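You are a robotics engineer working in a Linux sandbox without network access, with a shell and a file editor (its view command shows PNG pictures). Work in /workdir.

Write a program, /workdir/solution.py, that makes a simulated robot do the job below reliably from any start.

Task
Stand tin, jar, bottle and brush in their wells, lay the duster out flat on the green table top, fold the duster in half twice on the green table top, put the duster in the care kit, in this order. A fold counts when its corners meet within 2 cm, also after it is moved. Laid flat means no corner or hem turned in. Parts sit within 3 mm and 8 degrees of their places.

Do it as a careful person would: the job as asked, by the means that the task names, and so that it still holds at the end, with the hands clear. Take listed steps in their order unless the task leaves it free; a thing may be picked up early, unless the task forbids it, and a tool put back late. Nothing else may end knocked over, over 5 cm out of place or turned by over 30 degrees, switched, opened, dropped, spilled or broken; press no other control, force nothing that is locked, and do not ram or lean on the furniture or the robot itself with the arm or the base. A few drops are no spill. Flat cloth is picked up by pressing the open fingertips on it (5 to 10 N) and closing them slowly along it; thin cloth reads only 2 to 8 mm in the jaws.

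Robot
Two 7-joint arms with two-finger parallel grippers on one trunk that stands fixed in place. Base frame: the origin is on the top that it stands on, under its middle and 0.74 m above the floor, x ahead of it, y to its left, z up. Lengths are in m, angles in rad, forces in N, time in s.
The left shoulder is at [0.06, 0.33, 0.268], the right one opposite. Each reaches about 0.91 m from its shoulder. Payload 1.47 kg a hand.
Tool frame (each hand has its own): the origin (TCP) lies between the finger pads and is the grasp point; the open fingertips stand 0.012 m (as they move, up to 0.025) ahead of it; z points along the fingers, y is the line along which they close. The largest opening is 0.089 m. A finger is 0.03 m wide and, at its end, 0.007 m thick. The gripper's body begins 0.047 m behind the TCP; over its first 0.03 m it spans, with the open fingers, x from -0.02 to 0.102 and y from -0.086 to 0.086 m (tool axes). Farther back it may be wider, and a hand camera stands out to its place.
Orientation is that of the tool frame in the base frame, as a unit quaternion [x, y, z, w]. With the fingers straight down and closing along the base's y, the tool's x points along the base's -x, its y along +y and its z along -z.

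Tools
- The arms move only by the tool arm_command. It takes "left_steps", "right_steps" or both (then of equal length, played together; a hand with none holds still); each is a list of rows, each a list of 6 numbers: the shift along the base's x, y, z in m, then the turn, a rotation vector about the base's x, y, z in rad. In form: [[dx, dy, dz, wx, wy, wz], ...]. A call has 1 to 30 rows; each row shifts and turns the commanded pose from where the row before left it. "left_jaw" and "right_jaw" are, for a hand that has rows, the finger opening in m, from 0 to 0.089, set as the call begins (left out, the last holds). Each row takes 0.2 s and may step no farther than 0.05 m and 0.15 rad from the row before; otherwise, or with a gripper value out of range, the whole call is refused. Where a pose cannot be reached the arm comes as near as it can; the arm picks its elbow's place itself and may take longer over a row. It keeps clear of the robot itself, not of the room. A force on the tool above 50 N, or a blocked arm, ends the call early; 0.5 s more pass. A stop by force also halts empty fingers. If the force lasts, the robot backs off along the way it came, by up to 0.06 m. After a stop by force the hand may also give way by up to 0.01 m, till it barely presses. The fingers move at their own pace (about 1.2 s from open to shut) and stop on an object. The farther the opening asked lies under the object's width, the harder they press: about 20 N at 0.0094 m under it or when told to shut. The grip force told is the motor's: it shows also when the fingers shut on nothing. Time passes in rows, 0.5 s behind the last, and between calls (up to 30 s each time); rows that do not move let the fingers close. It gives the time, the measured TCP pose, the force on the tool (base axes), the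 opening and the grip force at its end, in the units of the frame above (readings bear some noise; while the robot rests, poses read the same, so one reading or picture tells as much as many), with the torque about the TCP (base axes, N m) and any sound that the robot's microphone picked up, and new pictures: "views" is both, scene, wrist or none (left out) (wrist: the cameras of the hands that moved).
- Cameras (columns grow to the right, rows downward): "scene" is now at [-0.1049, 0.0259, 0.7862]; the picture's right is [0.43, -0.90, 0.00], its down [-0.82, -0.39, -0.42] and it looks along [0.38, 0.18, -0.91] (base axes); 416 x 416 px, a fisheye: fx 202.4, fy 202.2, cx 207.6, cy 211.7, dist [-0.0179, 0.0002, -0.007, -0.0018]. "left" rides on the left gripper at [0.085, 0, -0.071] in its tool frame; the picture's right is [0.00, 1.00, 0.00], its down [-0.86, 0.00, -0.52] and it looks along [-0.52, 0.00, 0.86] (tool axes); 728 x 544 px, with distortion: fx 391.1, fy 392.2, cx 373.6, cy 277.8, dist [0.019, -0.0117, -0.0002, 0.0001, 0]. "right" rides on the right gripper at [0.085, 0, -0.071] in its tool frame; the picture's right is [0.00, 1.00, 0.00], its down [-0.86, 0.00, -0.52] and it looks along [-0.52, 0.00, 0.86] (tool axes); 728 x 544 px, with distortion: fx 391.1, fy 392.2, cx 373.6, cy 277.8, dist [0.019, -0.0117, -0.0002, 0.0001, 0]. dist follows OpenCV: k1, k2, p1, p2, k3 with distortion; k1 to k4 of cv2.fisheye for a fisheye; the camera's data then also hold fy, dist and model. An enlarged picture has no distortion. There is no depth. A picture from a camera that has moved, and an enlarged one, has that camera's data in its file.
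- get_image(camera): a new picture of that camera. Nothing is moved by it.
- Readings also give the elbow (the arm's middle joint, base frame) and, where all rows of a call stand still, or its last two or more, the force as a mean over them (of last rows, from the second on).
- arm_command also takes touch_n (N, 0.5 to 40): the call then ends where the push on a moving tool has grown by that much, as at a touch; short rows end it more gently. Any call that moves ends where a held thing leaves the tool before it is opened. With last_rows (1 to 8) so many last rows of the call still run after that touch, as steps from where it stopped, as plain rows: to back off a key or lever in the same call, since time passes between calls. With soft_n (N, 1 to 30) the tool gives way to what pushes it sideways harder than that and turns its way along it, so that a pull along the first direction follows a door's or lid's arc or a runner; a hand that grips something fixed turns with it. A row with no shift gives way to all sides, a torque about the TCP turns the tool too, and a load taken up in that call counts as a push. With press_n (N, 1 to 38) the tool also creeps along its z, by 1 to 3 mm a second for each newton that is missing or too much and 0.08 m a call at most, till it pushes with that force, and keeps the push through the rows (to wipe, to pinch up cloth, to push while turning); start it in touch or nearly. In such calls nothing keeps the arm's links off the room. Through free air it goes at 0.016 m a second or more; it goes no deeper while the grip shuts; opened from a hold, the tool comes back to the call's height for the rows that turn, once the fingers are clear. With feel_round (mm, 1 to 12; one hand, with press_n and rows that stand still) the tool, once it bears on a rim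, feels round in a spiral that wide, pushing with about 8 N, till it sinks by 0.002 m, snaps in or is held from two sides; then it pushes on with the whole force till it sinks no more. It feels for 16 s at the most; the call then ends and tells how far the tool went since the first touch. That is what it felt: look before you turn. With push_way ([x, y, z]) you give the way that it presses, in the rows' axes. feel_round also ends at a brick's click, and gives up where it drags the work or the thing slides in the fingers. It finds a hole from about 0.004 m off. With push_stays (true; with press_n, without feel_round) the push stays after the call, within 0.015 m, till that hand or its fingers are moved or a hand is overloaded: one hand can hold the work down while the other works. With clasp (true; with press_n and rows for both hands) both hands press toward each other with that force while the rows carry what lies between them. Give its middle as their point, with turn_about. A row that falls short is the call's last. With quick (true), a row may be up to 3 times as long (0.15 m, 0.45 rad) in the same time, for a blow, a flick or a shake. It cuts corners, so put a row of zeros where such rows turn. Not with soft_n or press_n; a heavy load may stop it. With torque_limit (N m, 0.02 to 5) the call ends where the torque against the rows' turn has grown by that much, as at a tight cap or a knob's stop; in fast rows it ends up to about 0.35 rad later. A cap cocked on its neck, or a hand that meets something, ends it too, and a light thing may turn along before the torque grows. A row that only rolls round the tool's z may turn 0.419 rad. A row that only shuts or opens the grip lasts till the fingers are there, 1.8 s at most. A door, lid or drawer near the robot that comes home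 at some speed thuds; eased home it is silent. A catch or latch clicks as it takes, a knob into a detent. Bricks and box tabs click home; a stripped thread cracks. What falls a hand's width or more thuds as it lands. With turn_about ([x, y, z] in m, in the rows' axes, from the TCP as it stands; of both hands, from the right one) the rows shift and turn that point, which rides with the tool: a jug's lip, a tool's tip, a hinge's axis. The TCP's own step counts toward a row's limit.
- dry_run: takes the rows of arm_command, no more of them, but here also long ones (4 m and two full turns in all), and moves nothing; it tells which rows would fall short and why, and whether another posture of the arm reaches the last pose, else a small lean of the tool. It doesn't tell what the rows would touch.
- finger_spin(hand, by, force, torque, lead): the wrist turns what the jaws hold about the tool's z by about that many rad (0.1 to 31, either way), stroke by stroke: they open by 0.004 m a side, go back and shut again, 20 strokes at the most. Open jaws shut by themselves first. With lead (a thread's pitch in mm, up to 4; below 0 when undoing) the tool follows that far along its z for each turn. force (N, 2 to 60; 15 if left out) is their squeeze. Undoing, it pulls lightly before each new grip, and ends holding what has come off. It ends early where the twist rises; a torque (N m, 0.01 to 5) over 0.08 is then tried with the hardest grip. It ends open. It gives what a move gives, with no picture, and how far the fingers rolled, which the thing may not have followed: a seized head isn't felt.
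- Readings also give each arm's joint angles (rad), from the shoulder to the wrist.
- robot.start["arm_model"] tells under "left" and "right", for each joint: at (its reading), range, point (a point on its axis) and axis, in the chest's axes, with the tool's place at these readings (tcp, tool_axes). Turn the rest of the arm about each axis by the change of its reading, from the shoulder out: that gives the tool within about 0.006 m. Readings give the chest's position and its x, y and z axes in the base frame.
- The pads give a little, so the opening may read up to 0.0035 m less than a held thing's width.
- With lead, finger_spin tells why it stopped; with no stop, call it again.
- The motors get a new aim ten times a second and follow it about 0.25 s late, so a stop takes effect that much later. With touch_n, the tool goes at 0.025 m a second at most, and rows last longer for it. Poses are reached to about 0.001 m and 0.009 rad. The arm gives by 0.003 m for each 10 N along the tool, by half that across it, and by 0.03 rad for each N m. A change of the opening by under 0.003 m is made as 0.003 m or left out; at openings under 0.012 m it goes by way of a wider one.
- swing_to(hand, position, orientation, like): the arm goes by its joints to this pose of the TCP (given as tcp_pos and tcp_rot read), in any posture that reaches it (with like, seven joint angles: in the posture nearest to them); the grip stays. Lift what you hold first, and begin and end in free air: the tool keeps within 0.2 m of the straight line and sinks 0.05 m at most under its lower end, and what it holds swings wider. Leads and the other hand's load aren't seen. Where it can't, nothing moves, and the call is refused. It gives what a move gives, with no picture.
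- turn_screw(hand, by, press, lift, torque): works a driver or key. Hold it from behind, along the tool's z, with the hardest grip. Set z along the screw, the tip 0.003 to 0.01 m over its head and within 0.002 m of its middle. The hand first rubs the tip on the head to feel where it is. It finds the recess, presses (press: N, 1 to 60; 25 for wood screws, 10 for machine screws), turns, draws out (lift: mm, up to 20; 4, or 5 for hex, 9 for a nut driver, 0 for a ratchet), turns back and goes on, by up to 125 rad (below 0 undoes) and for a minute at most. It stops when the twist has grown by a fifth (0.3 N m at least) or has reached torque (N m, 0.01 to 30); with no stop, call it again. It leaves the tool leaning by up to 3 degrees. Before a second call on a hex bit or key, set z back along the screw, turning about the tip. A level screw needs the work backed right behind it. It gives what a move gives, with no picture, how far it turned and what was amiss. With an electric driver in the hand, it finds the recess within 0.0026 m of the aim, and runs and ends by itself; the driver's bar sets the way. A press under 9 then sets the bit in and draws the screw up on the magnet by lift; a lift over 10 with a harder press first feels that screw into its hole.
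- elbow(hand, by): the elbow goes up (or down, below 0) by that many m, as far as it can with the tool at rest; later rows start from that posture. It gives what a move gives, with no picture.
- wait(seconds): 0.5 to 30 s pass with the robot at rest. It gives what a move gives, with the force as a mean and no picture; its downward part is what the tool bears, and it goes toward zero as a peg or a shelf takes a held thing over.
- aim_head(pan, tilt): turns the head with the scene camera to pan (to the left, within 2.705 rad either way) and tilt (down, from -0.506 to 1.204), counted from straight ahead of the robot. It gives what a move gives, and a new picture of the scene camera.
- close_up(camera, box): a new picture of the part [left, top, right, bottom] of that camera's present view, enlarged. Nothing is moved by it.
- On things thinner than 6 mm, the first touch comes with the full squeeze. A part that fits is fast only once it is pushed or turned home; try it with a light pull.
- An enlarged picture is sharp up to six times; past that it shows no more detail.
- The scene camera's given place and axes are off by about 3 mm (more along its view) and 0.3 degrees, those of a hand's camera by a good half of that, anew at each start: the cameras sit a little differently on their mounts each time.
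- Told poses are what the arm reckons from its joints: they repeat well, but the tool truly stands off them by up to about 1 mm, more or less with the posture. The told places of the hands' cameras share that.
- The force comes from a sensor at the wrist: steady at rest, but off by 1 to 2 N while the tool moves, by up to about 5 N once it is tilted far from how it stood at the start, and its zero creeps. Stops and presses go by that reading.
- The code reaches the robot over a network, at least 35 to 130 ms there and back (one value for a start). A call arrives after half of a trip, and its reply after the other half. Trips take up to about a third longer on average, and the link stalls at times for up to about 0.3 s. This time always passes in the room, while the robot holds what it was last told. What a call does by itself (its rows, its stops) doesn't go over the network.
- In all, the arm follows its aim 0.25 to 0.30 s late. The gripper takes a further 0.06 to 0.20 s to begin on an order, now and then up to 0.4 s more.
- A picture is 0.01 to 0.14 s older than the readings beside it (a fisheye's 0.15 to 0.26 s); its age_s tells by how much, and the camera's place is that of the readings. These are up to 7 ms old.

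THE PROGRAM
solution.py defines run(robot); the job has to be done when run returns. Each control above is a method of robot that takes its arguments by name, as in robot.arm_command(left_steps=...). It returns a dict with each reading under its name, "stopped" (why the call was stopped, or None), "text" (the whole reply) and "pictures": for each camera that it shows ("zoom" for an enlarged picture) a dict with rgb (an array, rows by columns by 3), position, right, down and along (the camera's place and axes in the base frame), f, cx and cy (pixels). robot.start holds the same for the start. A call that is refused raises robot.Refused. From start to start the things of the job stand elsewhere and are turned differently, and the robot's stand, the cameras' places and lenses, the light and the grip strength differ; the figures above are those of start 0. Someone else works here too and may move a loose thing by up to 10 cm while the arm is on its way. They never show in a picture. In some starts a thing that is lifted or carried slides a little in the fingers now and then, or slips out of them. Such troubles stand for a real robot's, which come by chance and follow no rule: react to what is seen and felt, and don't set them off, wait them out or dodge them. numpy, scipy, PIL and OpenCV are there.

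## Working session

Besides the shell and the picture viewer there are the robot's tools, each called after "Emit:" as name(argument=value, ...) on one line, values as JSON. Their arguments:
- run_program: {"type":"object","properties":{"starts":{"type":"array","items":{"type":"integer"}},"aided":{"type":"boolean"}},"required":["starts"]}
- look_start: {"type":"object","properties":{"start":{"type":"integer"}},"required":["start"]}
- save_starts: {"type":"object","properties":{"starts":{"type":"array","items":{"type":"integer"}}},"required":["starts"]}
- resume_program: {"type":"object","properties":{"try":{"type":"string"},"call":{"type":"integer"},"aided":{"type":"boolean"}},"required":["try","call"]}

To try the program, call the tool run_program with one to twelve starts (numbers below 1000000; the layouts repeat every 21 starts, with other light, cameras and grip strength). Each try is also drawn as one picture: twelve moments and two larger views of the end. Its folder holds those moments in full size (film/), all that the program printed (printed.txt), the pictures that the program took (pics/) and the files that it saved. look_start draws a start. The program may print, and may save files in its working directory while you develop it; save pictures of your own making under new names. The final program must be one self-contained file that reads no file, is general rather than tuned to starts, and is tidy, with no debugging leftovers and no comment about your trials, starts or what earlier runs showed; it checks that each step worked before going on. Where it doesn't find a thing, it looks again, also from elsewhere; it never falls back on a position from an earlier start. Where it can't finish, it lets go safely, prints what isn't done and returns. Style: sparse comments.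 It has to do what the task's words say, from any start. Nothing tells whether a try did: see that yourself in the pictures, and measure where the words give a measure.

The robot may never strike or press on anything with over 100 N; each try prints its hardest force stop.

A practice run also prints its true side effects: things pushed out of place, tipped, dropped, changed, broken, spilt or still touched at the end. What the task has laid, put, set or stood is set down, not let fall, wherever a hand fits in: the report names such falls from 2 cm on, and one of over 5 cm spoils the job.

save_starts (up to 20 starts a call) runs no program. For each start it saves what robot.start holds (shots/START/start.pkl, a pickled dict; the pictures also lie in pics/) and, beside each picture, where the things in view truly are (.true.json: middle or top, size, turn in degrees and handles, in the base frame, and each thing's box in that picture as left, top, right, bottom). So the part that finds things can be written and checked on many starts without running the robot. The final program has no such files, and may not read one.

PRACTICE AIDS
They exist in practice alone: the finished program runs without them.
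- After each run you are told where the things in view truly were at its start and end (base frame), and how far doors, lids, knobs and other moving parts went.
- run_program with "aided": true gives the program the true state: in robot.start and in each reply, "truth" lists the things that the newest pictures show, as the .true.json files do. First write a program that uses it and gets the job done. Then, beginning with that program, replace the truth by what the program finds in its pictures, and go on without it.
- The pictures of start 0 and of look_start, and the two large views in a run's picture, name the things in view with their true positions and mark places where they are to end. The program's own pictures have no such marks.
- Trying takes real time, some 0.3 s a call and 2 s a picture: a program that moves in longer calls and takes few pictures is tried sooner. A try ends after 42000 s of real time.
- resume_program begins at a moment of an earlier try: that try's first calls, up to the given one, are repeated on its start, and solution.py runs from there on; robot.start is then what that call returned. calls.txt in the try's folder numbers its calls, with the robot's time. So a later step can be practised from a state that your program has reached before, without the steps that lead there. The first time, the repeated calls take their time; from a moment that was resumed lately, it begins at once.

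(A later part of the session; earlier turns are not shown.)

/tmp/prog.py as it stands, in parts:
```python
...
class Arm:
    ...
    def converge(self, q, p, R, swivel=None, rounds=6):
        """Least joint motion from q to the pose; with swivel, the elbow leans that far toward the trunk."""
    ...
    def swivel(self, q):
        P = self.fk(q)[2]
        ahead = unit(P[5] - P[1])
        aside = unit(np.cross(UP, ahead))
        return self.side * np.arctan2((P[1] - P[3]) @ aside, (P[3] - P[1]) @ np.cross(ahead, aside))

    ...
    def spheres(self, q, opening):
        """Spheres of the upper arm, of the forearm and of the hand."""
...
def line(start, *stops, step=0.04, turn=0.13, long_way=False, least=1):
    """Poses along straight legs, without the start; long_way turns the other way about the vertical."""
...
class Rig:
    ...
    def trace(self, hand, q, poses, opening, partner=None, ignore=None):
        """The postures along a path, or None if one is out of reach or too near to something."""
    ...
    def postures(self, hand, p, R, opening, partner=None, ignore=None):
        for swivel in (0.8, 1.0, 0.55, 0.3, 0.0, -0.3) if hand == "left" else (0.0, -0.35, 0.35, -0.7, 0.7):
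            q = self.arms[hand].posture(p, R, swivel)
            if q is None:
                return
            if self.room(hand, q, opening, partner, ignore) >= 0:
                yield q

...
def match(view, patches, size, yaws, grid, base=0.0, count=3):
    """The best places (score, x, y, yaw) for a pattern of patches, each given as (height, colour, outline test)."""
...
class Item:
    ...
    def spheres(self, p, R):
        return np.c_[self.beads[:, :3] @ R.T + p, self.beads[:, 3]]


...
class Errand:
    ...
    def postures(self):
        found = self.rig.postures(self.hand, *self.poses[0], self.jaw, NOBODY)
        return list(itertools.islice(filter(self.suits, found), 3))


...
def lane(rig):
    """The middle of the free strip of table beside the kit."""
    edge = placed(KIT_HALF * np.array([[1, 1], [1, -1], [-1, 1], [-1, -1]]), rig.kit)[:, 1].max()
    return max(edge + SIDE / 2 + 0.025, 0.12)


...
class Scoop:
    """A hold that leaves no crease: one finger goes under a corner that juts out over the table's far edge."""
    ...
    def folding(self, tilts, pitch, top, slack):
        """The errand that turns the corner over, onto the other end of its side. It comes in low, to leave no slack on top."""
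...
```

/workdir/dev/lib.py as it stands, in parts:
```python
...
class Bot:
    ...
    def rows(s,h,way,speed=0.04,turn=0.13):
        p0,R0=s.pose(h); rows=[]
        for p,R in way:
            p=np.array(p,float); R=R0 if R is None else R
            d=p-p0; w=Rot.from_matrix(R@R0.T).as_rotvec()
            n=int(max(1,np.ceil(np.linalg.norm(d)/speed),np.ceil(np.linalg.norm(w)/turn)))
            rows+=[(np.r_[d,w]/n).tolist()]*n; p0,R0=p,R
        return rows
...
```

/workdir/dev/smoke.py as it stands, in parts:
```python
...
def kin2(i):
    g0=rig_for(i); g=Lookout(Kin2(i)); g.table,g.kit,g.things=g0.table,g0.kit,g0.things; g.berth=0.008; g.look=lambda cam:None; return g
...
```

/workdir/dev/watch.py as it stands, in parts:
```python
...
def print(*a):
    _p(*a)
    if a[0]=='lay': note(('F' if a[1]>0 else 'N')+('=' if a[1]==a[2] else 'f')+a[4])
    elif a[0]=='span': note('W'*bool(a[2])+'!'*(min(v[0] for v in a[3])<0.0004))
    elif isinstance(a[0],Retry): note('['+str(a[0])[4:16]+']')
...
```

```bash
cd /workdir; tail -32 runs/120*/trace.txt | cut -c1-230; cat dev/bundle.py; grep -A1 -E "arm_command|elbow" runs/119*/trace.txt | grep -E "^\[(2[0-9]|3[0-9]|4[0-5]) |ql" | cut -c1-150 | sed -n 10,60p
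```

```text
      qr [-0.265, 1.215, 0.981, 1.553, -0.201, 0.522, 0.265]
[11 t=779.7 67s] arm_command {'right_jaw': 0.045} R n=3 p=[0.6191, 0.0519, 0.0305] F=[0.3, 0.3, 0.3] o=0.0448/0.0
      qr [-0.311, 1.22, 0.988, 1.583, -0.199, 0.517, 0.232]
[12 t=780.9 71s] arm_command {'right_jaw': 0.006} R n=3 p=[0.6205, 0.0373, 0.0208] F=[0.2, 0.3, 0.1] o=0.0061/0.0
      qr [-0.337, 1.236, 0.984, 1.587, -0.201, 0.529, 0.197]
[13 t=782.1 77s] arm_command {'right_jaw': 0.0} R n=1 p=[0.6207, 0.0373, 0.0211] F=[0.9, 0.2, 1.1] o=0.0019/27.8
      qr [-0.339, 1.236, 0.986, 1.587, -0.201, 0.529, 0.199]
[14 t=788.2 115s] arm_command {'touch_n': 10} L n=7 p=[0.6185, 0.132, -0.0005] F=[0.0, -0.8, -0.5] o=0.0779/0.0
      ql [-2.313, -1.166, 2.112, 1.663, 1.744, 1.606, 2.304]
[15 t=789.7 125s] arm_command {} L n=4 p=[0.6186, 0.1269, 0.035] F=[-0.3, -0.3, -0.6] o=0.0779/0.0
      ql [-2.278, -1.103, 2.068, 1.686, 1.705, 1.625, 2.342]
[16 t=790.9 134s] arm_command {'left_jaw': 0.045} L n=3 p=[0.6193, 0.1432, 0.0307] F=[0.3, -0.7, -0.5] o=0.0448/0.2
      ql [-2.316, -1.114, 2.072, 1.679, 1.7, 1.648, 2.318]
[17 t=792.1 142s] arm_command {'left_jaw': 0.006} L n=3 p=[0.6212, 0.1575, 0.0216] F=[-0.2, -1.5, -0.3] o=0.0061/0.4
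      ql [-2.354, -1.138, 2.08, 1.658, 1.696, 1.663, 2.29]
[18 t=793.4 151s] arm_command {'left_jaw': 0.0} L n=1 p=[0.621, 0.1571, 0.0219] F=[-0.4, -1.8, 0.1] o=0.0019/27.5
      ql [-2.347, -1.136, 2.077, 1.662, 1.695, 1.658, 2.292]
[19 t=800.3 208s] arm_command {} L n=30 p=[0.4383, 0.1565, 0.099] F=[-0.6, -3.1, -0.8] o=0.0019/27.3 R n=30 p=[0.4358, 0.0368, 0.0993] F=[0.6, 3.3, 0.5] o=0.0019/27.7
      ql [-1.84, -0.764, 1.731, 2.464, 1.655, 1.747, 0.178]
      qr [-0.789, 1.22, 1.18, 2.374, -0.96, 0.049, -1.0]
[20 t=805.1 255s] arm_command {} L n=19 p=[0.3487, 0.1549, 0.0323] F=[0.2, -4.0, 0.2] o=0.0019/27.1 R n=19 p=[0.3465, 0.0374, 0.0334] F=[0.7, 3.5, 0.4] o=0.0019/27.7
      ql [-1.405, -0.497, 1.66, 2.78, 1.716, 1.159, -1.061]
      qr [0.089, 0.572, 0.393, 2.527, -1.021, -0.541, -1.637]
[21 t=None 257s] get_image {'camera': 'left'}
      cloth [[0.342, 0.031, 0.04], [0.339, 0.027, 0.005], [0.339, 0.02, 0.003], [0.339, 0.037, 0.035]] open 0.23 top 0.04 {}
[22 t=None 259s] get_image {'camera': 'right'}
      cloth [[0.342, 0.031, 0.04], [0.339, 0.027, 0.005], [0.339, 0.02, 0.003], [0.339, 0.037, 0.035]] open 0.23 top 0.04 {}
## down n 22 [[342,31,40],[339,27,5],[339,20,3],[339,37,35]] tips [[351,139,15],[348,53,15]] [19,19] 0.04
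[23 t=808.1 286s] arm_command {'left_jaw': 0.022} L n=8 p=[0.3457, 0.1772, 0.0548] F=[-0.3, -0.9, -0.5] o=0.022/0.0
      > the left forearm leant on something, up to 25 N | stopped in row 7 (left hand): the arm was blocked (forearm on something outside); the commanded pose is now the measured one
      ql [-1.885, 0.18, 2.04, 2.831, 1.286, 0.585, -0.927]
## CRASH ns/120_start130/prog.py", line 440, in eased     return function(*arguments)   File "/workdir/runs/120_start130/prog.py", line 2015, in take_across     slip_out(rig, [errand.hand for errand in errands])     ~~~~~~~~^^^^^^
import sys; sys.path.insert(0,'/workdir/dev')
from fit1 import *
import scipy.sparse as sp
G=dict(tin_ring=0.0205,tin_z=0.0283,jar_disc=0.01717,jar_z=0.0423,lid_r=0.0205,lid_z=0.03,foot_r=0.02,foot_z=0.001,
  b_r=0.0171,b_low=0.0163,b_high=0.0499,b_neck=0.0683,b_cap=0.0093,b_sh=0.057,br_l=0.0375,br_w=0.017,br_low=0.0183,br_z=0.0358,br_tl=0.0375,br_tw=0.017,
  ou=0.1525,ov=0.102,oz=0.029,fu=0.1525,fv=0.102)
def tin(eye): return [Edge(*ring(G['tin_ring'],G['tin_z']),"label","stroke")]
def jar(eye):
    d,o=ring(G['jar_disc'],G['jar_z']); l,_=ring(G['lid_r'],G['lid_z']); f,_=ring(G['foot_r'],G['foot_z'])
    return [Edge(d,-o,"yellow","not yellow"),Edge(l,-UP,"amber","not amber",facing(l,o,eye,0.5),True),Edge(f,UP,"amber","not amber",facing(f,o,eye,0.5),True)]
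def bottle(eye):
    neck,out=ring(G['b_cap'],G['b_neck'],40); edges=[Edge(neck,-UP,"white","black",facing(neck,out,eye))]
    for z,way in((G['b_low'],-UP),(G['b_high'],UP)):
        points,out=ring(G['b_r'],z); edges.append(Edge(points,way,"white","band",facing(points,out,eye,0.4)))
    for side in(-1,1):
        out=at(heading(angle_of(eye)+side*np.arccos(0.0093/max(norm(eye[:2]),0.01))),0.0)
        edges.append(Edge(G['b_cap']*out+np.linspace(0.07,0.08,6)[:,None]*UP,out,"not black","black"))
    return edges
def brush(eye):
    top,out=rounded_box((G['br_tl'],G['br_tw']),0.0084,G['br_z'],0.00207); low,o2=rounded_box((G['br_l'],G['br_w']),0.0084,G['br_low'],0.00207)
    return [Edge(top,-out,"tan","any",~facing(top,out,eye,-0.05),True),Edge(low,UP-o2,"tan","not wood",facing(low,o2,eye,0.05))]
def kit(eye,filled):
    top,out=rounded_box((G['ou'],G['ov']),0.02,G['oz'],0.0041); low,o2=rounded_box((G['fu'],G['fv']),0.02,0.0,0.0041)
    return kit_edges(eye,filled)+[Edge(top,-out,"leather","table",(np.abs(out).max(1)>.999)&~facing(top,out,eye,-0.03),True),Edge(low,UP,"leather","table",(np.abs(o2).max(1)>.999)&facing(low,o2,eye,0.03),True)]
keys=list(G); G0=dict(G); idx={}; prior=[]
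def var(name,sig):
    if name not in idx: idx[name]=len(prior); prior.extend(sig)
    return idx[name]
for k in keys: var(k,[0.003])
obs=[]
for d in sorted(glob.glob('runs/012*'))+sorted(glob.glob('runs/008*'))[:6]:
    for f in sorted(glob.glob(d+'/rec/*_right.png'))[:45]:
        v0,st,tag=view_of(f)
        if st['right_tcp_pos'][2]>0.3: continue
        tr={t['name'].split()[-1]:t for t in st['truth'] if 'centre' in t}
        filled=[it.name for it in ITEMS if it.name in tr and abs(tr[it.name]['foot_top_z'][0]-0.012)<0.002]
        for name,model in dict(tin=tin,jar=jar,bottle=bottle,brush=brush,kit=lambda e,fl=filled:kit(e,fl)).items():
            if name not in tr: continue
            t=tr[name]
            if t['foot_top_z'][0]>0.0005 or norm(v0.eye-t['centre'])>(0.35 if name=='kit' else 0.22) or (name=='bottle' and norm(v0.eye[:2]-t['centre'][:2])<0.3*v0.eye[2]): continue
            v=v0.behind([s_ for it in ITEMS if it.name in tr and it.name!=name for s_ in it.spheres(*truepose(tr[it.name]))]); v.e0,v.a0=v.eye.copy(),v.axes.copy()
            blk=[s_ for it in ITEMS if it.name in tr and it.name!=name for s_ in it.spheres(*truepose(tr[it.name]))]
            p0,R0=truepose(t); p,R,share,n=fit_edges(v,model,p0,R0,[.01,.01,.004,.003,.003,.1],(14,14,6,3))
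            if n<(100 if name=='kit' else 25) or share<0.5 or norm(p-p0)>0.009: continue
            v.rgb=v.tones=v.maps=v.clear=v.grey=v.red=None
            obs.append(dict(blk=blk,v=v,name=name,model=model,p0=p0,R0=R0,f=f,m=var(('m',d),[.002]*3+[.003]*3),w=var(('w',f),[.00025]*3+[.0005]*3),t=var(('t',f if name!='kit' else d,name,tuple(t['centre'])),[.0004,.0004,.006]),fit=(p,R)))
prior=np.array(prior); X=np.zeros(len(prior)); print(len(obs),len(X))
def setup(o,X):
    v=o['v']; m=X[o['m']:o['m']+6]; w=X[o['w']:o['w']+6]; t=X[o['t']:o['t']+3]
    v.eye=v.e0+v.a0@m[:3]+w[:3]; v.axes=turned(w[3:])@v.a0@turned(m[3:])
    return o['p0']+[t[0],t[1],0],turned(t[2]*UP)@o['R0']
for it,reach in enumerate((7,6,4,3,3)):
    rows=[];rhs=[];stat={}
    for o in obs:
        v=o['v']; model=o['model']
        if it==0: v.eye,v.axes=v.e0,v.a0
        ps,Rs=o['fit'] if it==0 else setup(o,X)
        eye=(v.eye-ps)@Rs; es=model(eye); allp=np.vstack([e.points for e in es]); grp=np.concatenate([[i]*len(e.points) for i,e in enumerate(es)])
        vv=view_of(o['f'])[0].behind(o['blk']); vv.eye,vv.axes=v.eye,v.axes
        P,N,T,ok=(np.concatenate(x) for x in zip(*[e.seek(vv,ps,Rs,reach) for e in es if len(e.points)]))
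        if ok.sum()<8: continue
        sel=cdist(P[ok],allp).argmin(1); N,T=N[ok],T[ok]; ga=grp[cdist(P,allp).argmin(1)]
        def res(X,pts=allp):
            p,R=setup(o,X); return ((v.project(pts[sel]@R.T+p)-T)*N).sum(1)
        r=res(X); w=1/np.sqrt(1+(r/(20 if it==0 else reach/4))**2)/1.0; cols=[];J=[]
        for j in [*range(o['m'],o['m']+6),*range(o['w'],o['w']+6),*range(o['t'],o['t']+3)]:
            Y=X.copy(); Y[j]+=1e-6; cols.append(j); J.append((res(Y)-r)/1e-6)
        for k in keys:
            if (o['name']=='kit')!=(k in('ou','ov','oz','fu','fv')): continue
            G[k]+=1e-8; pts=np.vstack([e.points for e in model(eye)]); G[k]-=1e-8
            if pts.shape==allp.shape and np.abs(pts-allp).max()>1e-10: cols.append(idx[k]); J.append((res(X,pts)-r)/1e-8)
        J=np.array(J).T*w[:,None]
        rows.append(sp.csr_matrix((J.ravel(),np.tile(cols,len(r)),np.arange(len(r)+1)*len(cols)),shape=(len(r),len(X)))); rhs.append(r*w)
        for g_ in np.unique(grp[sel]): stat.setdefault((o['name'],int(g_-len(es))),[]).append((np.median(r[grp[sel]==g_]),np.median(abs(r[grp[sel]==g_])),ok[ga==g_].mean()))
    A=sp.vstack(rows); b=np.concatenate(rhs); H=(A.T@A).toarray()+np.diag(prior**-2.)
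    X-=np.linalg.solve(H,A.T@b+X/prior**2)
    for k in keys: G[k]=G0[k]+X[idx[k]]
print({k:np.mean(v,0).round(2).tolist() for k,v in sorted(stat.items())})
C=np.sqrt(np.diag(np.linalg.inv(H)))
print(', '.join(f"{k}={G[k]*1000:.2f}({C[idx[k]]*1000:.2f})" for k in keys))
      ql [0.368, 0.621, -0.454, 1.885, 1.333, 1.344, 1.48]
[22 t=786.4 171s] arm_command {} L n=8 p=[0.5042, 0.1593, 0.1091] F=[-0.5, -2.0, -0.5] o=0.0019/28.0 R n=8 p=[0.5007, 0.0361, 0.1085] F=[0.5, 1.8, 0.1
      ql [0.351, 0.382, -0.431, 2.218, 1.36, 1.321, 0.716]
[23 t=787.5 181s] elbow {'by': -0.0139} L n=0 p=[0.5047, 0.1595, 0.1093] F=[-0.7, -2.7, -0.4] o=0.0019/27.8
      ql [0.649, 0.469, -0.763, 2.211, 1.447, 1.459, 0.698]
[24 t=788.4 188s] arm_command {} L n=1 p=[0.4865, 0.1582, 0.1118] F=[-0.1, -2.9, -0.9] o=0.0019/28.0 R n=1 p=[0.4837, 0.0348, 0.1108] F=[0.8, 2.0, 0.4
      ql [0.667, 0.41, -0.766, 2.278, 1.431, 1.429, 0.553]
[26 t=789.4 197s] arm_command {} L n=1 p=[0.4758, 0.1588, 0.1102] F=[-0.2, -2.7, -1.0] o=0.0019/27.7 R n=1 p=[0.4712, 0.0361, 0.1095] F=[0.6, 2.5, -0.
      ql [0.686, 0.37, -0.773, 2.321, 1.417, 1.388, 0.463]
[27 t=790.5 206s] elbow {'by': -0.0204} L n=0 p=[0.4754, 0.1581, 0.1101] F=[-0.1, -2.5, -0.3] o=0.0019/27.6
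      ql [0.942, 0.517, -1.063, 2.32, 1.513, 1.553, 0.45]
[28 t=791.9 217s] arm_command {} L n=3 p=[0.4414, 0.1567, 0.0996] F=[-0.5, -3.3, -0.8] o=0.0019/27.7 R n=3 p=[0.4363, 0.0368, 0.1006] F=[0.6, 3.2, 0.4
      ql [1.1, 0.405, -1.152, 2.452, 1.477, 1.4, 0.187]
[29 t=792.7 224s] arm_command {} L n=1 p=[0.4304, 0.1563, 0.0945] F=[-0.4, -4.2, -0.7] o=0.0019/27.4 R n=1 p=[0.4257, 0.0373, 0.0945] F=[0.7, 3.9, 0.3
      ql [1.168, 0.354, -1.185, 2.499, 1.466, 1.316, 0.101]
[30 t=793.8 234s] elbow {'by': -0.027} L n=0 p=[0.4303, 0.1563, 0.0947] F=[-0.3, -4.1, -0.5] o=0.0019/27.8
      ql [1.304, 0.543, -1.349, 2.496, 1.553, 1.499, 0.093]
[31 t=795.7 251s] arm_command {} L n=5 p=[0.3924, 0.154, 0.0676] F=[-0.6, -4.9, -0.4] o=0.0019/27.5 R n=5 p=[0.3865, 0.039, 0.0674] F=[0.9, 4.4, -0.4]
      ql [1.593, 0.55, -1.494, 2.639, 1.599, 1.33, -0.229]
[33 t=799.3 290s] arm_command {} L n=13 p=[0.3526, 0.1551, 0.0336] F=[-0.5, -6.1, -0.3] o=0.0023/28.4 R n=13 p=[0.3452, 0.0386, 0.0338] F=[0.7, 6.2, 0
      ql [1.752, 0.602, -1.497, 2.779, 1.754, 1.253, -1.035]
[36 t=801.8 308s] arm_command {'left_jaw': 0.022, 'right_jaw': 0.022} L n=8 p=[0.3499, 0.1825, 0.1198] F=[-0.4, -0.7, -0.6] o=0.0224/0.0 R n=8 p=[0.34
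      ql [2.079, 0.759, -2.056, 2.819, 1.463, 1.447, -0.829]
[38 t=808.0 315s] arm_command {} R n=27 p=[0.3282, -0.3856, 0.3294] F=[0.7, 0.3, 0.1] o=0.022/0.1
[39 t=810.4 318s] arm_command {} L n=6 p=[0.3465, 0.1424, 0.2008] F=[0.1, -0.2, -0.4] o=0.0224/0.0
      ql [2.218, 0.974, -2.129, 2.477, 1.051, 1.613, -0.698]
[40 t=811.4 319s] elbow {'by': 0.0313} L n=0 p=[0.3468, 0.1424, 0.2008] F=[0.1, -0.3, -0.6] o=0.0224/0.0
      ql [2.344, 0.829, -2.18, 2.492, 0.965, 1.475, -0.625]
[41 t=812.9 320s] arm_command {} L n=4 p=[0.3439, 0.1098, 0.25] F=[0.7, -0.3, -0.3] o=0.0224/0.0
      ql [2.426, 0.951, -2.133, 2.293, 0.756, 1.511, -0.686]
[42 t=814.9 322s] arm_command {} L n=5 p=[0.4129, 0.2592, 0.2501] F=[0.0, 0.2, 0.0] o=0.0224/0.0
      ql [2.07, 0.824, -2.168, 2.309, 0.665, 1.422, -0.602]
[43 t=815.9 323s] arm_command {'left_jaw': 0.089} L n=2 p=[0.392, 0.1945, 0.2381] F=[0.7, 0.1, -0.4] o=0.0714/0.1
      ql [2.285, 1.068, -2.185, 2.464, 0.871, 1.354, -0.443]
[44 t=817.0 324s] elbow {'by': 0.0319} L n=0 p=[0.3919, 0.1943, 0.2381] F=[0.0, 0.1, -0.4] o=0.0885/0.0
      ql [2.412, 0.925, -2.232, 2.48, 0.75, 1.237, -0.346]
[45 t=818.2 325s] arm_command {} L n=3 p=[0.3603, 0.0965, 0.2205] F=[0.0, -0.1, -0.1] o=0.0885/0.1
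      ql [2.653, 1.229, -2.051, 2.58, 0.986, 1.093, 0.003]
      ql [2.377, 0.478, -1.855, 2.323, 0.543, 1.033, -1.396]
      ql [2.166, 0.403, -1.573, 2.396, 0.564, 0.831, -1.391]
      ql [1.99, 0.403, -1.367, 2.417, 0.614, 0.737, -1.419]
      ql [1.775, 0.471, -1.114, 2.421, 0.754, 0.641, -1.515]
      ql [1.737, 0.496, -1.061, 2.416, 0.784, 0.621, -1.538]
      ql [1.723, 0.501, -1.047, 2.412, 0.792, 0.618, -1.545]
      ql [1.723, 0.501, -1.047, 2.412, 0.792, 0.618, -1.545]
      ql [1.332, 0.929, -1.037, 1.862, 0.99, 0.969, -0.11]
      ql [1.386, 0.827, -1.126, 1.866, 0.878, 1.042, -0.058]
      ql [2.417, 0.819, -1.927, 2.395, 0.805, 0.815, 0.019]
      ql [1.426, 0.698, -1.236, 1.754, 0.7, 1.223, 0.058]
      ql [1.361, 0.815, -1.094, 1.841, 0.843, 1.047, -0.019]
      ql [1.325, 0.885, -1.025, 1.854, 0.927, 0.97, -0.063]
```

```bash
cd /workdir; cat > dev/k8.py <<'EOF'
exec(open('/workdir/dev/smoke.py').read().split("if __name__")[0])
side=0.289
for i in (4,8,1,19):
    g=kin2(i); g.edges=[0.5485 if i in (1,8,17,19) else 0.5985]
    for first in (True,False):
        top,slack,aside,bulge=(0.013, 0.012, 0.0, 0.001) if first else (0.015, 0.004, 0.02, 0.011)
        for dy in ((0,0.03) if first else (-0.04,-0.02,0.03)):
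            mid=np.array([g.edge+OVERHANG-side/2+bulge,lane(g)+dy+side/(2 if first else 4)])
            out=[]
            for tilts in (LEANS[0],LEANS[3],LEANS[5]):
              for pitch in (0,0.2,0.35,0.5):
                e=Scoop(g,'left',mid,np.array([1.,0]),tilts[0],aside=aside).folding(tilts,pitch,top,slack)
                best=None
                for q in g.postures('left',*e.poses[0],e.jaw,NOBODY):
                    P=g.trace('left',q,line(*e.poses),0.01,NOBODY)
                    if P: best=min(best or 9,np.array(P)[:,3].max())
                out.append(f'{best:.2f}' if best else ' -- ')
              out.append('|')
            print(i,'F1' if first else 'F2',round(mid[1],3),' '.join(out),flush=True)
EOF
python dev/k8.py
```

```text
4 F1 0.264  --   --   --   --  | 2.80 2.65 2.54 2.43 | 2.81 2.66 2.54 2.42 |
4 F1 0.294  --   --   --   --  |  --   --   --   --  | 2.80 2.65 2.53 2.42 |
4 F2 0.152 2.77 2.62 2.52 2.42 | 2.76 2.59 2.48 2.38 | 2.72 2.54 2.42 2.31 |
4 F2 0.172 2.77 2.62 2.51 2.41 | 2.76 2.60 2.49 2.38 | 2.73 2.55 2.44 2.33 |
4 F2 0.222  --   --   --   --  | 2.75 2.60 2.49 2.38 | 2.75 2.58 2.47 2.35 |
8 F1 0.325  --   --   --   --  | 2.89 2.75 2.65 2.55 | 2.95 2.80 2.69 2.58 |
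8 F1 0.355  --   --   --   --  |  --   --   --   --  | 2.92 2.77 2.66 2.55 |
8 F2 0.213 2.91 2.77 2.67 2.57 | 2.93 2.77 2.66 2.56 | 2.92 2.74 2.63 2.52 |
8 F2 0.233 2.89 2.75 2.65 2.55 | 2.91 2.76 2.66 2.55 | 2.93 2.75 2.64 2.53 |
8 F2 0.283  --   --   --   --  | 2.88 2.74 2.63 2.53 | 2.91 2.75 2.64 2.53 |
1 F1 0.277 2.90 2.77 2.67 2.58 | 2.95 2.80 2.70 2.60 | 2.99 2.82 2.71 2.59 |
1 F1 0.307  --   --   --   --  | 2.91 2.78 2.67 2.57 | 2.97 2.81 2.70 2.58 |
1 F2 0.164 2.94 2.78 2.68 2.58 | 2.93 2.76 2.65 2.55 | 2.89 2.71 2.60 2.49 |
1 F2 0.184 2.93 2.78 2.68 2.58 | 2.94 2.77 2.66 2.55 | 2.90 2.73 2.61 2.51 |
1 F2 0.234 2.89 2.75 2.65 2.55 | 2.91 2.76 2.66 2.55 | 2.93 2.75 2.64 2.53 |
19 F1 0.361  --   --   --   --  |  --   --   --   --  | 2.91 2.77 2.66 2.55 |
19 F1 0.391  --   --   --   --  |  --   --   --   --  |  --   --   --   --  |
19 F2 0.249 2.87 2.74 2.64 2.54 | 2.90 2.76 2.65 2.54 | 2.93 2.75 2.64 2.53 |
19 F2 0.269 2.85 2.72 2.62 2.52 | 2.89 2.75 2.64 2.53 | 2.92 2.75 2.64 2.53 |
19 F2 0.319  --   --   --   --  | 2.84 2.70 2.60 2.49 | 2.89 2.74 2.62 2.51 |
```

```bash
cd /workdir; cat > dev/drift.py <<'EOF'
exec(open('/workdir/dev/smoke.py').read().split("if __name__")[0])
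import re
g=kin2(4); arm=g.arms['left']; rows=[]
for d in sorted(glob.glob('/workdir/runs/09[05]_*'))+sorted(glob.glob('/workdir/runs/1[01]*')):
    prev=None; L=open(d+'/trace.txt').read().split('\n'); kind=None
    for l in L:
        m=re.match(r'\[(\d+) t=\S+ \S+\] (\w+)',l)
        if m: kind=m.group(2); n=m.group(1); mm_=re.search(r' L n=(\d+)',l); nr=int(mm_.group(1)) if mm_ else 0
        if l.strip().startswith('ql ['):
            q=np.array(eval(l.strip()[3:]))
            if prev is not None and kind=='arm_command' and 0<nr<=10:
                a,b=arm.fk(prev)[:2],arm.fk(q)[:2]; v=prev
                for pose in line(a,b,step=0.02):
                    v=arm.converge(v,*pose) if v is not None else None
                if v is not None: rows.append((max(q[3],prev[3]),arm.swivel(q)-arm.swivel(v),arm.swivel(prev),nr,abs(prev[1]),d[-12:],n))
            prev=q
A=np.array([r[:5] for r in rows])
for lo,hi in zip((0,2.5,2.6,2.7,2.75,2.78,2.81,2.84,2.88),(2.5,2.6,2.7,2.75,2.78,2.81,2.84,2.88,3.2)):
    s=(A[:,0]>=lo)&(A[:,0]<hi)
    if s.sum(): print(lo,hi,s.sum(),np.percentile(A[s,1],[0,1,5,50,95,99,100]).round(2))
for r in rows:
    if r[1]<-0.2: print(np.round(r[:5],2),r[5:])
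EOF
python dev/drift.py
```

```text
0 2.5 5913 [-0.18 -0.02 -0.01  0.    0.02  0.03  0.2 ]
2.5 2.6 1190 [-0.05 -0.01 -0.01 -0.    0.02  0.03  0.22]
2.6 2.7 1901 [-0.29 -0.01 -0.01 -0.    0.01  0.02  0.09]
2.7 2.75 838 [-0.26 -0.01 -0.01  0.    0.03  0.03  0.07]
2.75 2.78 394 [-0.01 -0.01 -0.    0.    0.02  0.03  0.04]
2.78 2.81 121 [-0.01 -0.01 -0.    0.    0.01  0.03  0.05]
2.81 2.84 32 [-0.01 -0.01 -0.01 -0.    0.02  0.03  0.03]
2.84 2.88 34 [-0.24 -0.16 -0.   -0.    0.    0.01  0.01]
2.88 3.2 131 [-0.2  -0.15 -0.02 -0.    0.    0.01  0.04]
[ 2.7  -0.26  1.01 10.    1.01] ('090_start113', '482')
[ 2.62 -0.29  0.87  4.    0.86] ('095_start135', '506')
[ 2.86 -0.24  0.64  2.    0.66] ('106_start130', '76')
```

```bash
cd /workdir; cat > dev/drift.py <<'EOF'
exec(open('/workdir/dev/smoke.py').read().split("if __name__")[0])
import re
g=kin2(4); arm=g.arms['left']; rows=[]
def sg(q):
    u,l,t=arm.spheres(q,0.02); return gap(np.vstack([l[3:],t]),u[:6]),gap(np.vstack([l[3:],t]),u[6:9]),gap(np.vstack([u[5:],l]),TRUNK)
for d in sorted(glob.glob('/workdir/runs/09[05]_*'))+sorted(glob.glob('/workdir/runs/1[012]*')):
    prev=None; L=open(d+'/trace.txt').read().split('\n'); kind=None
    for l in L:
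        m=re.match(r'\[(\d+) t=\S+ \S+\] (\w+)',l)
        if m: kind=m.group(2); n=m.group(1); mm_=re.search(r' L n=(\d+)',l); nr=int(mm_.group(1)) if mm_ else 0
        if l.strip().startswith('ql ['):
            q=np.array(eval(l.strip()[3:]))
            if prev is not None and kind=='arm_command' and 0<nr<=20:
                a,b=arm.fk(prev)[:2],arm.fk(q)[:2]; v=prev
                for pose in line(a,b,step=0.02):
                    v=arm.converge(v,*pose) if v is not None else None
                if v is not None: rows.append((*sg(v),arm.swivel(q)-arm.swivel(v),arm.swivel(prev),nr,*sg(q),d[-12:],n,prev,q))
            prev=q
A=np.array([r[:9] for r in rows])
for k in range(3):
  E=(-1,0,0.01,0.02,0.03,0.04,0.05,0.07,1)
  for lo,hi in zip(E,E[1:]):
    s=(A[:,k]>=lo)&(A[:,k]<hi)
    if s.sum(): print(k,lo,hi,s.sum(),np.percentile(A[s,3],[0,1,5,50,95,99,100]).round(2))
for r in rows:
    if r[3]<-0.14: print(np.round(r[:9],3),r[9:11],r[11].round(2),r[12].round(2))
EOF
python dev/drift.py
```

```text
0 0.05 0.07 75 [-0.26 -0.22 -0.05 -0.    0.01  0.07  0.17]
0 0.07 1 11555 [-0.87 -0.1  -0.01  0.    0.02  0.04  0.37]
1 -1 0 14 [-0.08 -0.08 -0.07 -0.    0.    0.    0.  ]
1 0 0.01 71 [-0.64 -0.48 -0.17 -0.    0.    0.    0.  ]
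1 0.01 0.02 309 [-0.87 -0.01 -0.   -0.    0.    0.01  0.04]
1 0.02 0.03 720 [-0.06 -0.01 -0.   -0.    0.01  0.03  0.22]
1 0.03 0.04 879 [-0.2  -0.01 -0.01 -0.    0.01  0.03  0.12]
1 0.04 0.05 1156 [-0.29 -0.04 -0.01  0.    0.02  0.03  0.17]
1 0.05 0.07 850 [-0.18 -0.02 -0.01  0.    0.02  0.05  0.18]
1 0.07 1 7631 [-0.35 -0.12 -0.02  0.    0.02  0.05  0.37]
2 0 0.01 2 [0.   0.   0.   0.01 0.01 0.01 0.01]
2 0.01 0.02 74 [-0.18 -0.08 -0.01 -0.    0.02  0.04  0.05]
2 0.02 0.03 100 [-0.1  -0.07 -0.07 -0.    0.02  0.03  0.17]
2 0.03 0.04 119 [-0.26 -0.12 -0.06  0.    0.02  0.05  0.12]
2 0.04 0.05 221 [-0.11 -0.04 -0.02 -0.    0.02  0.03  0.03]
2 0.05 0.07 927 [-0.11 -0.02 -0.01  0.    0.02  0.07  0.26]
2 0.07 1 10187 [-0.87 -0.11 -0.01  0.    0.02  0.04  0.37]
[ 0.265  0.158  0.171 -0.148  0.838 18.     0.265  0.171  0.169] ('090_start106', '320') [-0.3  -0.84  1.63  2.65  1.17  0.92  1.98] [-0.14 -0.38  0.44  2.12  0.16  1.37  0.6 ]
[ 0.283  0.155  0.175 -0.151  0.834 15.     0.282  0.16   0.201] ('090_start106', '522') [-0.72 -0.83  1.58  2.77  1.18  0.84  0.93] [-0.75 -0.34  0.86  1.98  0.25  1.38  0.24]
[ 0.311  0.174  0.161 -0.205  0.853 19.     0.309  0.171  0.18 ] ('090_start106', '723') [-0.67 -0.85  1.59  2.68  0.98  1.02 -1.07] [-1.5  -0.52  1.35  1.75  0.51  1.53 -0.22]
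[ 0.289  0.157  0.129 -0.353  1.062 20.     0.287  0.159  0.187] ('090_start106', '740') [-0.3  -1.06  1.61  2.64  1.33  1.13 -0.51] [-0.95 -0.4   0.98  1.95  0.32  1.46 -0.13]
[ 0.153  0.065  0.015 -0.178  1.484  1.     0.153  0.068  0.043] ('090_start108', '650') [-0.79 -1.23  0.68  2.25  0.51  2.07  1.26] [-0.65 -1.13  0.68  2.25  0.48  2.01  1.4 ]
[ 0.296  0.159  0.175 -0.216  0.833 17.     0.294  0.161  0.213] ('090_start108', '945') [-0.97 -0.83  1.6   2.69  0.94  0.97  1.91] [-1.06 -0.3   1.13  1.88  0.27  1.39  1.67]
[ 0.279  0.152  0.164 -0.247  0.821 18.     0.277  0.163  0.197] ('090_start108', '1095') [-1.13 -0.82  1.56  2.68  1.    1.31  2.8 ] [-0.69 -0.33  0.74  2.02  0.22  1.37  1.94]
[ 0.28   0.154  0.177 -0.155  0.736 17.     0.279  0.161  0.201] ('090_start108', '1145') [-1.13 -0.74  1.56  2.69  0.9   1.21  2.72] [-0.76 -0.34  0.79  2.01  0.24  1.38  1.87]
[ 0.278  0.152  0.169 -0.182  0.748 18.     0.276  0.16   0.199] ('090_start112', '365') [-1.22 -0.75  1.57  2.68  0.94  1.3   2.83] [-0.74 -0.36  0.77  2.03  0.24  1.38  1.92]
[ 0.296  0.281  0.156 -0.163  0.513 18.     0.295  0.28   0.183] ('090_start112', '795') [ 1.83  0.51 -1.6   2.74  0.83  1.19 -0.14] [ 1.98  0.42 -1.96  1.88  0.38  1.43 -0.  ]
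[ 0.063  0.002  0.034 -0.265  1.014 10.     0.063  0.011  0.075] ('090_start113', '482') [-1.25 -1.01  1.59  2.7   0.86  1.46  2.55] [-1.08 -0.82  1.14  2.7   0.45  1.5   2.64]
[ 0.291  0.159  0.181 -0.14   0.401 18.     0.29   0.162  0.204] ('090_start113', '575') [-1.31 -0.4   1.54  2.73  0.6   1.06 -0.23] [-1.07 -0.35  0.99  1.92  0.3   1.43 -0.14]
[ 0.062  0.039  0.122 -0.2    0.502  4.     0.062  0.063  0.165] ('090_start113', '1294') [-0.9  -0.88  0.49  2.83  0.48  1.71  0.12] [-0.65 -0.61  0.37  2.98  0.46  1.29  0.21]
[ 0.287  0.155  0.176 -0.214  0.842 18.     0.286  0.162  0.214] ('090_start116', '238') [-1.19 -0.84  1.55  2.68  1.09  1.27 -0.21] [-0.85 -0.3   0.9   1.96  0.23  1.38 -1.21]
[ 0.276  0.155  0.184 -0.212  0.593 18.     0.275  0.172  0.185] ('090_start118', '444') [-1.18 -0.59  1.57  2.7   0.79  1.17  2.83] [-0.48 -0.3   0.55  2.04  0.16  1.36  1.96]
[ 0.278  0.151  0.166 -0.191  0.778 18.     0.277  0.159  0.2  ] ('090_start118', '604') [-1.19 -0.78  1.57  2.68  0.97  1.31  2.82] [-0.76 -0.36  0.79  2.03  0.25  1.37  1.92]
[ 0.277  0.15   0.16  -0.165  0.788 19.     0.276  0.156  0.19 ] ('090_start118', '652') [-1.38 -0.79  1.59  2.68  0.96  1.35  2.82] [-0.86 -0.4   0.83  2.04  0.3   1.39  1.88]
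[ 0.312  0.174  0.176 -0.148  0.512 20.     0.311  0.172  0.195] ('090_start122', '226') [-1.05 -0.51  1.64  2.69  0.89  0.67 -0.98] [-1.47 -0.43  1.42  1.73  0.42  1.49 -0.11]
[ 0.279  0.153  0.159 -0.218  0.518 19.     0.277  0.162  0.185] ('090_start122', '296') [-0.6  -0.52  1.54  2.71  0.87  1.12 -0.08] [-0.57 -0.36  0.75  2.02  0.24  1.4   0.07]
[ 0.299  0.163  0.162 -0.254  0.567 19.     0.298  0.163  0.203] ('090_start122', '346') [-1.28 -0.57  1.54  2.74  0.91  1.24 -0.11] [-1.13 -0.34  1.17  1.86  0.31  1.43  0.  ]
[ 0.301  0.164  0.16  -0.302  0.586 19.     0.299  0.164  0.21 ] ('090_start122', '408') [-1.24 -0.59  1.56  2.72  0.96  1.25 -0.08] [-1.09 -0.3   1.18  1.84  0.28  1.42  0.05]
[ 0.298  0.162  0.172 -0.156  0.567 18.     0.297  0.162  0.197] ('090_start122', '598') [-0.67 -0.57  1.57  2.75  0.56  0.8  -1.02] [-1.18 -0.37  1.17  1.86  0.35  1.44 -0.18]
[ 0.092  0.041  0.144 -0.178  0.53   4.     0.092  0.064  0.177] ('090_start122', '660') [-0.84 -0.78  0.62  2.74  0.53  1.67  0.1 ] [-0.62 -0.49  0.52  2.89  0.52  1.25  0.2 ]
[ 0.301  0.162  0.181 -0.154  0.581 16.     0.3    0.161  0.208] ('095_start126', '585') [-1.19 -0.59  1.7   2.62  0.71  0.8   2.09] [-1.25 -0.33  1.31  1.84  0.31  1.4   2.35]
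[ 0.301  0.163  0.169 -0.225  0.744 18.     0.3    0.161  0.206] ('095_start126', '614') [-1.12 -0.75  1.66  2.61  0.76  1.07  2.29] [-1.24 -0.33  1.31  1.84  0.31  1.4   2.37]
[ 0.301  0.163  0.17  -0.236  0.772 18.     0.3    0.162  0.209] ('095_start126', '670') [-1.09 -0.78  1.66  2.61  0.78  1.11  2.33] [-1.24 -0.32  1.31  1.84  0.3   1.41  2.37]
[ 0.316  0.177  0.176 -0.2    0.806 17.     0.314  0.175  0.202] ('095_start128', '523') [-1.1  -0.81  1.66  2.57  1.    1.    2.25] [-1.54 -0.41  1.56  1.7   0.41  1.46  2.32]
[ 0.289  0.155  0.164 -0.146  0.674 17.     0.288  0.156  0.19 ] ('095_start128', '778') [-1.05 -0.68  1.66  2.62  0.68  1.03  2.34] [-1.01 -0.37  1.09  1.94  0.33  1.4   2.35]
[ 0.289  0.155  0.165 -0.164  0.687 17.     0.288  0.156  0.195] ('095_start129', '403') [-1.01 -0.69  1.66  2.63  0.65  1.03  2.29] [-1.   -0.36  1.09  1.94  0.32  1.41  2.35]
[ 0.301  0.163  0.17  -0.249  0.774 18.     0.299  0.161  0.211] ('095_start129', '459') [-1.06 -0.78  1.66  2.61  0.75  1.1   2.28] [-1.21 -0.31  1.28  1.84  0.3   1.41  2.37]
[ 0.302  0.164  0.166 -0.252  0.8   18.     0.3    0.162  0.207] ('095_start129', '483') [-1.08 -0.8   1.65  2.61  0.79  1.14  2.31] [-1.25 -0.33  1.31  1.83  0.32  1.41  2.36]
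[ 0.301  0.163  0.164 -0.269  0.805 18.     0.3    0.161  0.209] ('095_start129', '510') [-1.   -0.81  1.65  2.6   0.82  1.13  2.31] [-1.23 -0.32  1.31  1.84  0.3   1.4   2.38]
[ 0.301  0.163  0.169 -0.217  0.783 18.     0.3    0.162  0.204] ('095_start129', '541') [-1.05 -0.79  1.66  2.62  0.74  1.1   2.25] [-1.26 -0.34  1.31  1.84  0.33  1.42  2.34]
[ 0.288  0.154  0.161 -0.167  0.686 17.     0.286  0.155  0.192] ('095_start129', '622') [-1.03 -0.69  1.66  2.62  0.67  1.05  2.34] [-0.98 -0.37  1.06  1.95  0.32  1.4   2.36]
[ 0.3    0.161  0.176 -0.191  0.627 15.     0.298  0.16   0.21 ] ('095_start129', '750') [-1.22 -0.63  1.69  2.59  0.86  0.87  2.36] [-1.19 -0.31  1.3   1.85  0.29  1.39  2.43]
[ 0.289  0.155  0.162 -0.162  0.685 17.     0.288  0.156  0.192] ('095_start130', '372') [-1.05 -0.69  1.66  2.62  0.71  1.06  2.37] [-1.02 -0.37  1.1   1.94  0.32  1.4   2.36]
[ 0.291  0.155  0.161 -0.164  0.708 17.     0.29   0.156  0.19 ] ('095_start130', '552') [-1.04 -0.71  1.66  2.62  0.7   1.02  2.23] [-1.08 -0.38  1.13  1.92  0.34  1.4   2.32]
[ 0.291  0.155  0.163 -0.142  0.71  17.     0.29   0.156  0.188] ('095_start130', '579') [-1.05 -0.71  1.67  2.62  0.68  1.01  2.22] [-1.09 -0.39  1.14  1.92  0.36  1.41  2.29]
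[ 0.294  0.157  0.162 -0.153  0.656 15.     0.293  0.157  0.19 ] ('095_start130', '673') [-1.13 -0.66  1.68  2.59  0.87  0.9   2.36] [-1.11 -0.38  1.22  1.89  0.35  1.4   2.41]
[ 0.289  0.154  0.164 -0.165  0.679 17.     0.288  0.156  0.194] ('095_start133', '364') [-1.06 -0.68  1.66  2.62  0.7   1.04  2.39] [-1.   -0.36  1.09  1.94  0.31  1.4   2.37]
[ 0.288  0.154  0.164 -0.164  0.664 17.     0.287  0.156  0.194] ('095_start133', '398') [-1.06 -0.67  1.67  2.62  0.68  1.03  2.35] [-0.98 -0.36  1.07  1.94  0.31  1.4   2.37]
[ 0.291  0.155  0.164 -0.154  0.59  15.     0.29   0.156  0.193] ('095_start133', '462') [-1.13 -0.6   1.7   2.6   0.81  0.85  2.34] [-1.   -0.36  1.14  1.92  0.32  1.39  2.42]
[ 0.26   0.153  0.173 -0.146  0.749 17.     0.259  0.167  0.169] ('095_start134', '256') [-0.39 -0.75  1.58  2.74  1.16  0.8   0.8 ] [-0.24 -0.4   0.44  2.16  0.16  1.35 -0.39]
[ 0.291  0.157  0.176 -0.16   0.747 19.     0.29   0.159  0.202] ('095_start134', '346') [-1.15 -0.75  1.65  2.68  0.66  1.16  2.34] [-1.12 -0.36  1.06  1.92  0.31  1.41  2.22]
[ 0.293  0.158  0.18  -0.144  0.743 19.     0.292  0.16   0.202] ('095_start134', '375') [-1.12 -0.74  1.64  2.7   0.63  1.11  2.29] [-1.16 -0.36  1.09  1.9   0.31  1.42  2.22]
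[ 0.283  0.15   0.146 -0.302  1.052 18.     0.281  0.157  0.199] ('095_start135', '195') [-0.5  -1.05  1.55  2.71  1.37  1.2   0.49] [-0.7  -0.32  0.9   1.99  0.25  1.36 -0.44]
[ 0.134  0.049  0.072 -0.285  0.871  4.     0.134  0.048  0.14 ] ('095_start135', '506') [-0.79 -0.86  1.12  2.49  0.48  1.52  2.3 ] [-0.79 -0.51  1.29  2.62  0.38  1.14  2.53]
[ 0.316  0.177  0.181 -0.143  0.703 16.     0.315  0.175  0.2  ] ('095_start137', '379') [-1.2  -0.71  1.69  2.6   0.9   0.87  2.03] [-1.56 -0.43  1.55  1.7   0.43  1.48  2.3 ]
[ 0.3    0.162  0.182 -0.15   0.58  15.     0.299  0.161  0.207] ('095_start137', '436') [-1.24 -0.59  1.71  2.6   0.8   0.78  2.14] [-1.25 -0.33  1.31  1.84  0.32  1.41  2.35]
[ 0.301  0.163  0.167 -0.215  0.795 18.     0.3    0.161  0.202] ('095_start137', '462') [-1.07 -0.8   1.65  2.61  0.79  1.11  2.28] [-1.27 -0.35  1.31  1.84  0.34  1.42  2.33]
[ 0.29   0.155  0.165 -0.14   0.675 17.     0.289  0.156  0.19 ] ('095_start137', '613') [-1.08 -0.68  1.67  2.62  0.66  1.01  2.3 ] [-1.04 -0.38  1.11  1.93  0.34  1.41  2.33]
[ 0.126  0.006  0.102 -0.24   0.636  2.     0.118  0.009  0.159] ('106_start130', '76') [-0.52 -0.66  1.27  2.78  1.08  0.84  1.41] [-0.35 -0.38  1.21  2.86  0.97  0.54  1.53]
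[ 0.136  0.011  0.093 -0.871  0.738 17.     0.134  0.025  0.249] ('109_start130', '72') [-1.66 -0.74  1.54  2.65  1.56  1.73 -0.34] [-0.99  0.    1.14  2.8   1.36  0.75 -1.06]
[ 0.135  0.01   0.074 -0.404  0.753 19.     0.139  0.013  0.162] ('120_start130', '20') [-1.84 -0.76  1.73  2.46  1.66  1.75  0.18] [-1.4  -0.5   1.66  2.78  1.72  1.16 -1.06]
[ 0.131  0.009  0.16  -0.644  0.495  8.     0.126  0.022  0.265] ('120_start130', '23') [-1.4  -0.5   1.66  2.78  1.72  1.16 -1.06] [-1.88  0.18  2.04  2.83  1.29  0.58 -0.93]
```

```bash
cd /workdir; cat >> dev/drift.py <<'EOF'
print('-----')
import collections
D=collections.defaultdict(list)
for r in rows:
    if r[1]<0.035:
        q=r[11] if sg(r[11])[1]<r[7] else r[12]
        u,l,t=arm.spheres(q,0.02); a=np.vstack([l[3:],t]); b=u[6:9]; M=cdist(a[:,:3],b[:,:3])-a[:,3:]-b[:,3]; i,j=np.unravel_index(M.argmin(),M.shape)
        D[(int(i),int(j),'q2>0' if q[2]>0 else 'q2<0',int(np.floor(r[1]/0.005))*5)].append((r[3],q[3],q[2]))
for k in sorted(D): v=np.array(D[k]); print(k,len(v),'drift',np.percentile(v[:,0],[0,10,50]).round(2),'q3',v[:,1].min().round(2),v[:,1].max().round(2),'q2',v[:,2].min().round(2),v[:,2].max().round(2))
EOF
python dev/drift.py | sed -n '/-----/,$p'
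```

```text
-----
(1, 2, 'q2>0', -5) 14 drift [-0.08 -0.05 -0.  ] q3 2.86 2.91 q2 1.18 1.42
(1, 2, 'q2>0', 0) 37 drift [-0.03 -0.   -0.  ] q3 2.85 2.91 q2 1.15 1.42
(1, 2, 'q2>0', 5) 30 drift [-0.64 -0.03 -0.  ] q3 2.78 2.91 q2 1.09 1.66
(1, 2, 'q2>0', 10) 115 drift [-0.87 -0.   -0.  ] q3 2.77 2.98 q2 0.88 1.59
(1, 2, 'q2>0', 15) 167 drift [-0.01 -0.   -0.  ] q3 2.74 3.04 q2 0.77 1.62
(1, 2, 'q2>0', 20) 207 drift [-0.06 -0.   -0.  ] q3 2.71 3.01 q2 0.75 1.64
(1, 2, 'q2>0', 25) 475 drift [-0.02 -0.   -0.  ] q3 2.69 2.98 q2 0.71 1.7
(1, 2, 'q2>0', 30) 376 drift [-0.07 -0.   -0.  ] q3 2.66 3.0 q2 0.66 1.73
(12, 0, 'q2>0', 0) 1 drift [-0.26 -0.26 -0.26] q3 2.7 2.7 q2 1.14 1.14
(12, 0, 'q2>0', 5) 3 drift [-0.11 -0.11 -0.11] q3 2.66 2.72 q2 0.95 1.13
(12, 0, 'q2>0', 10) 11 drift [-0. -0. -0.] q3 2.56 2.7 q2 0.96 1.18
(12, 0, 'q2>0', 15) 12 drift [-0. -0. -0.] q3 2.56 2.63 q2 0.98 1.02
(12, 0, 'q2>0', 20) 11 drift [-0. -0. -0.] q3 2.55 2.72 q2 0.97 1.18
(12, 0, 'q2>0', 25) 8 drift [-0. -0. -0.] q3 2.54 2.71 q2 0.91 1.09
(12, 0, 'q2>0', 30) 9 drift [-0. -0. -0.] q3 2.56 2.81 q2 0.29 1.27
(15, 0, 'q2>0', 15) 3 drift [-0. -0.  0.] q3 2.33 2.33 q2 0.6 0.61
(15, 0, 'q2>0', 20) 3 drift [-0. -0.  0.] q3 2.34 2.34 q2 0.58 0.6
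(15, 0, 'q2>0', 25) 6 drift [-0. -0. -0.] q3 2.3 2.34 q2 0.54 0.63
(15, 0, 'q2>0', 30) 5 drift [-0.01 -0.01 -0.  ] q3 2.34 2.35 q2 0.51 0.52
(16, 0, 'q2>0', 25) 3 drift [-0. -0. -0.] q3 2.29 2.3 q2 0.64 0.65
(16, 0, 'q2>0', 30) 1 drift [0.02 0.02 0.02] q3 2.29 2.29 q2 0.65 0.65
(17, 0, 'q2>0', 25) 3 drift [-0. -0. -0.] q3 2.28 2.29 q2 0.65 0.66
(17, 0, 'q2>0', 30) 2 drift [0.12 0.12 0.12] q3 2.28 2.28 q2 0.67 0.67
(18, 0, 'q2>0', 25) 1 drift [0. 0. 0.] q3 2.28 2.28 q2 0.67 0.67
(18, 0, 'q2>0', 30) 1 drift [0.1 0.1 0.1] q3 2.28 2.28 q2 0.67 0.67
(24, 0, 'q2>0', 15) 1 drift [-0.01 -0.01 -0.01] q3 2.66 2.66 q2 1.01 1.01
(26, 0, 'q2>0', 25) 3 drift [-0.01 -0.   -0.  ] q3 2.28 2.29 q2 0.64 0.65
(26, 0, 'q2>0', 30) 6 drift [-0.01 -0.   -0.  ] q3 2.28 2.3 q2 0.61 0.63
```

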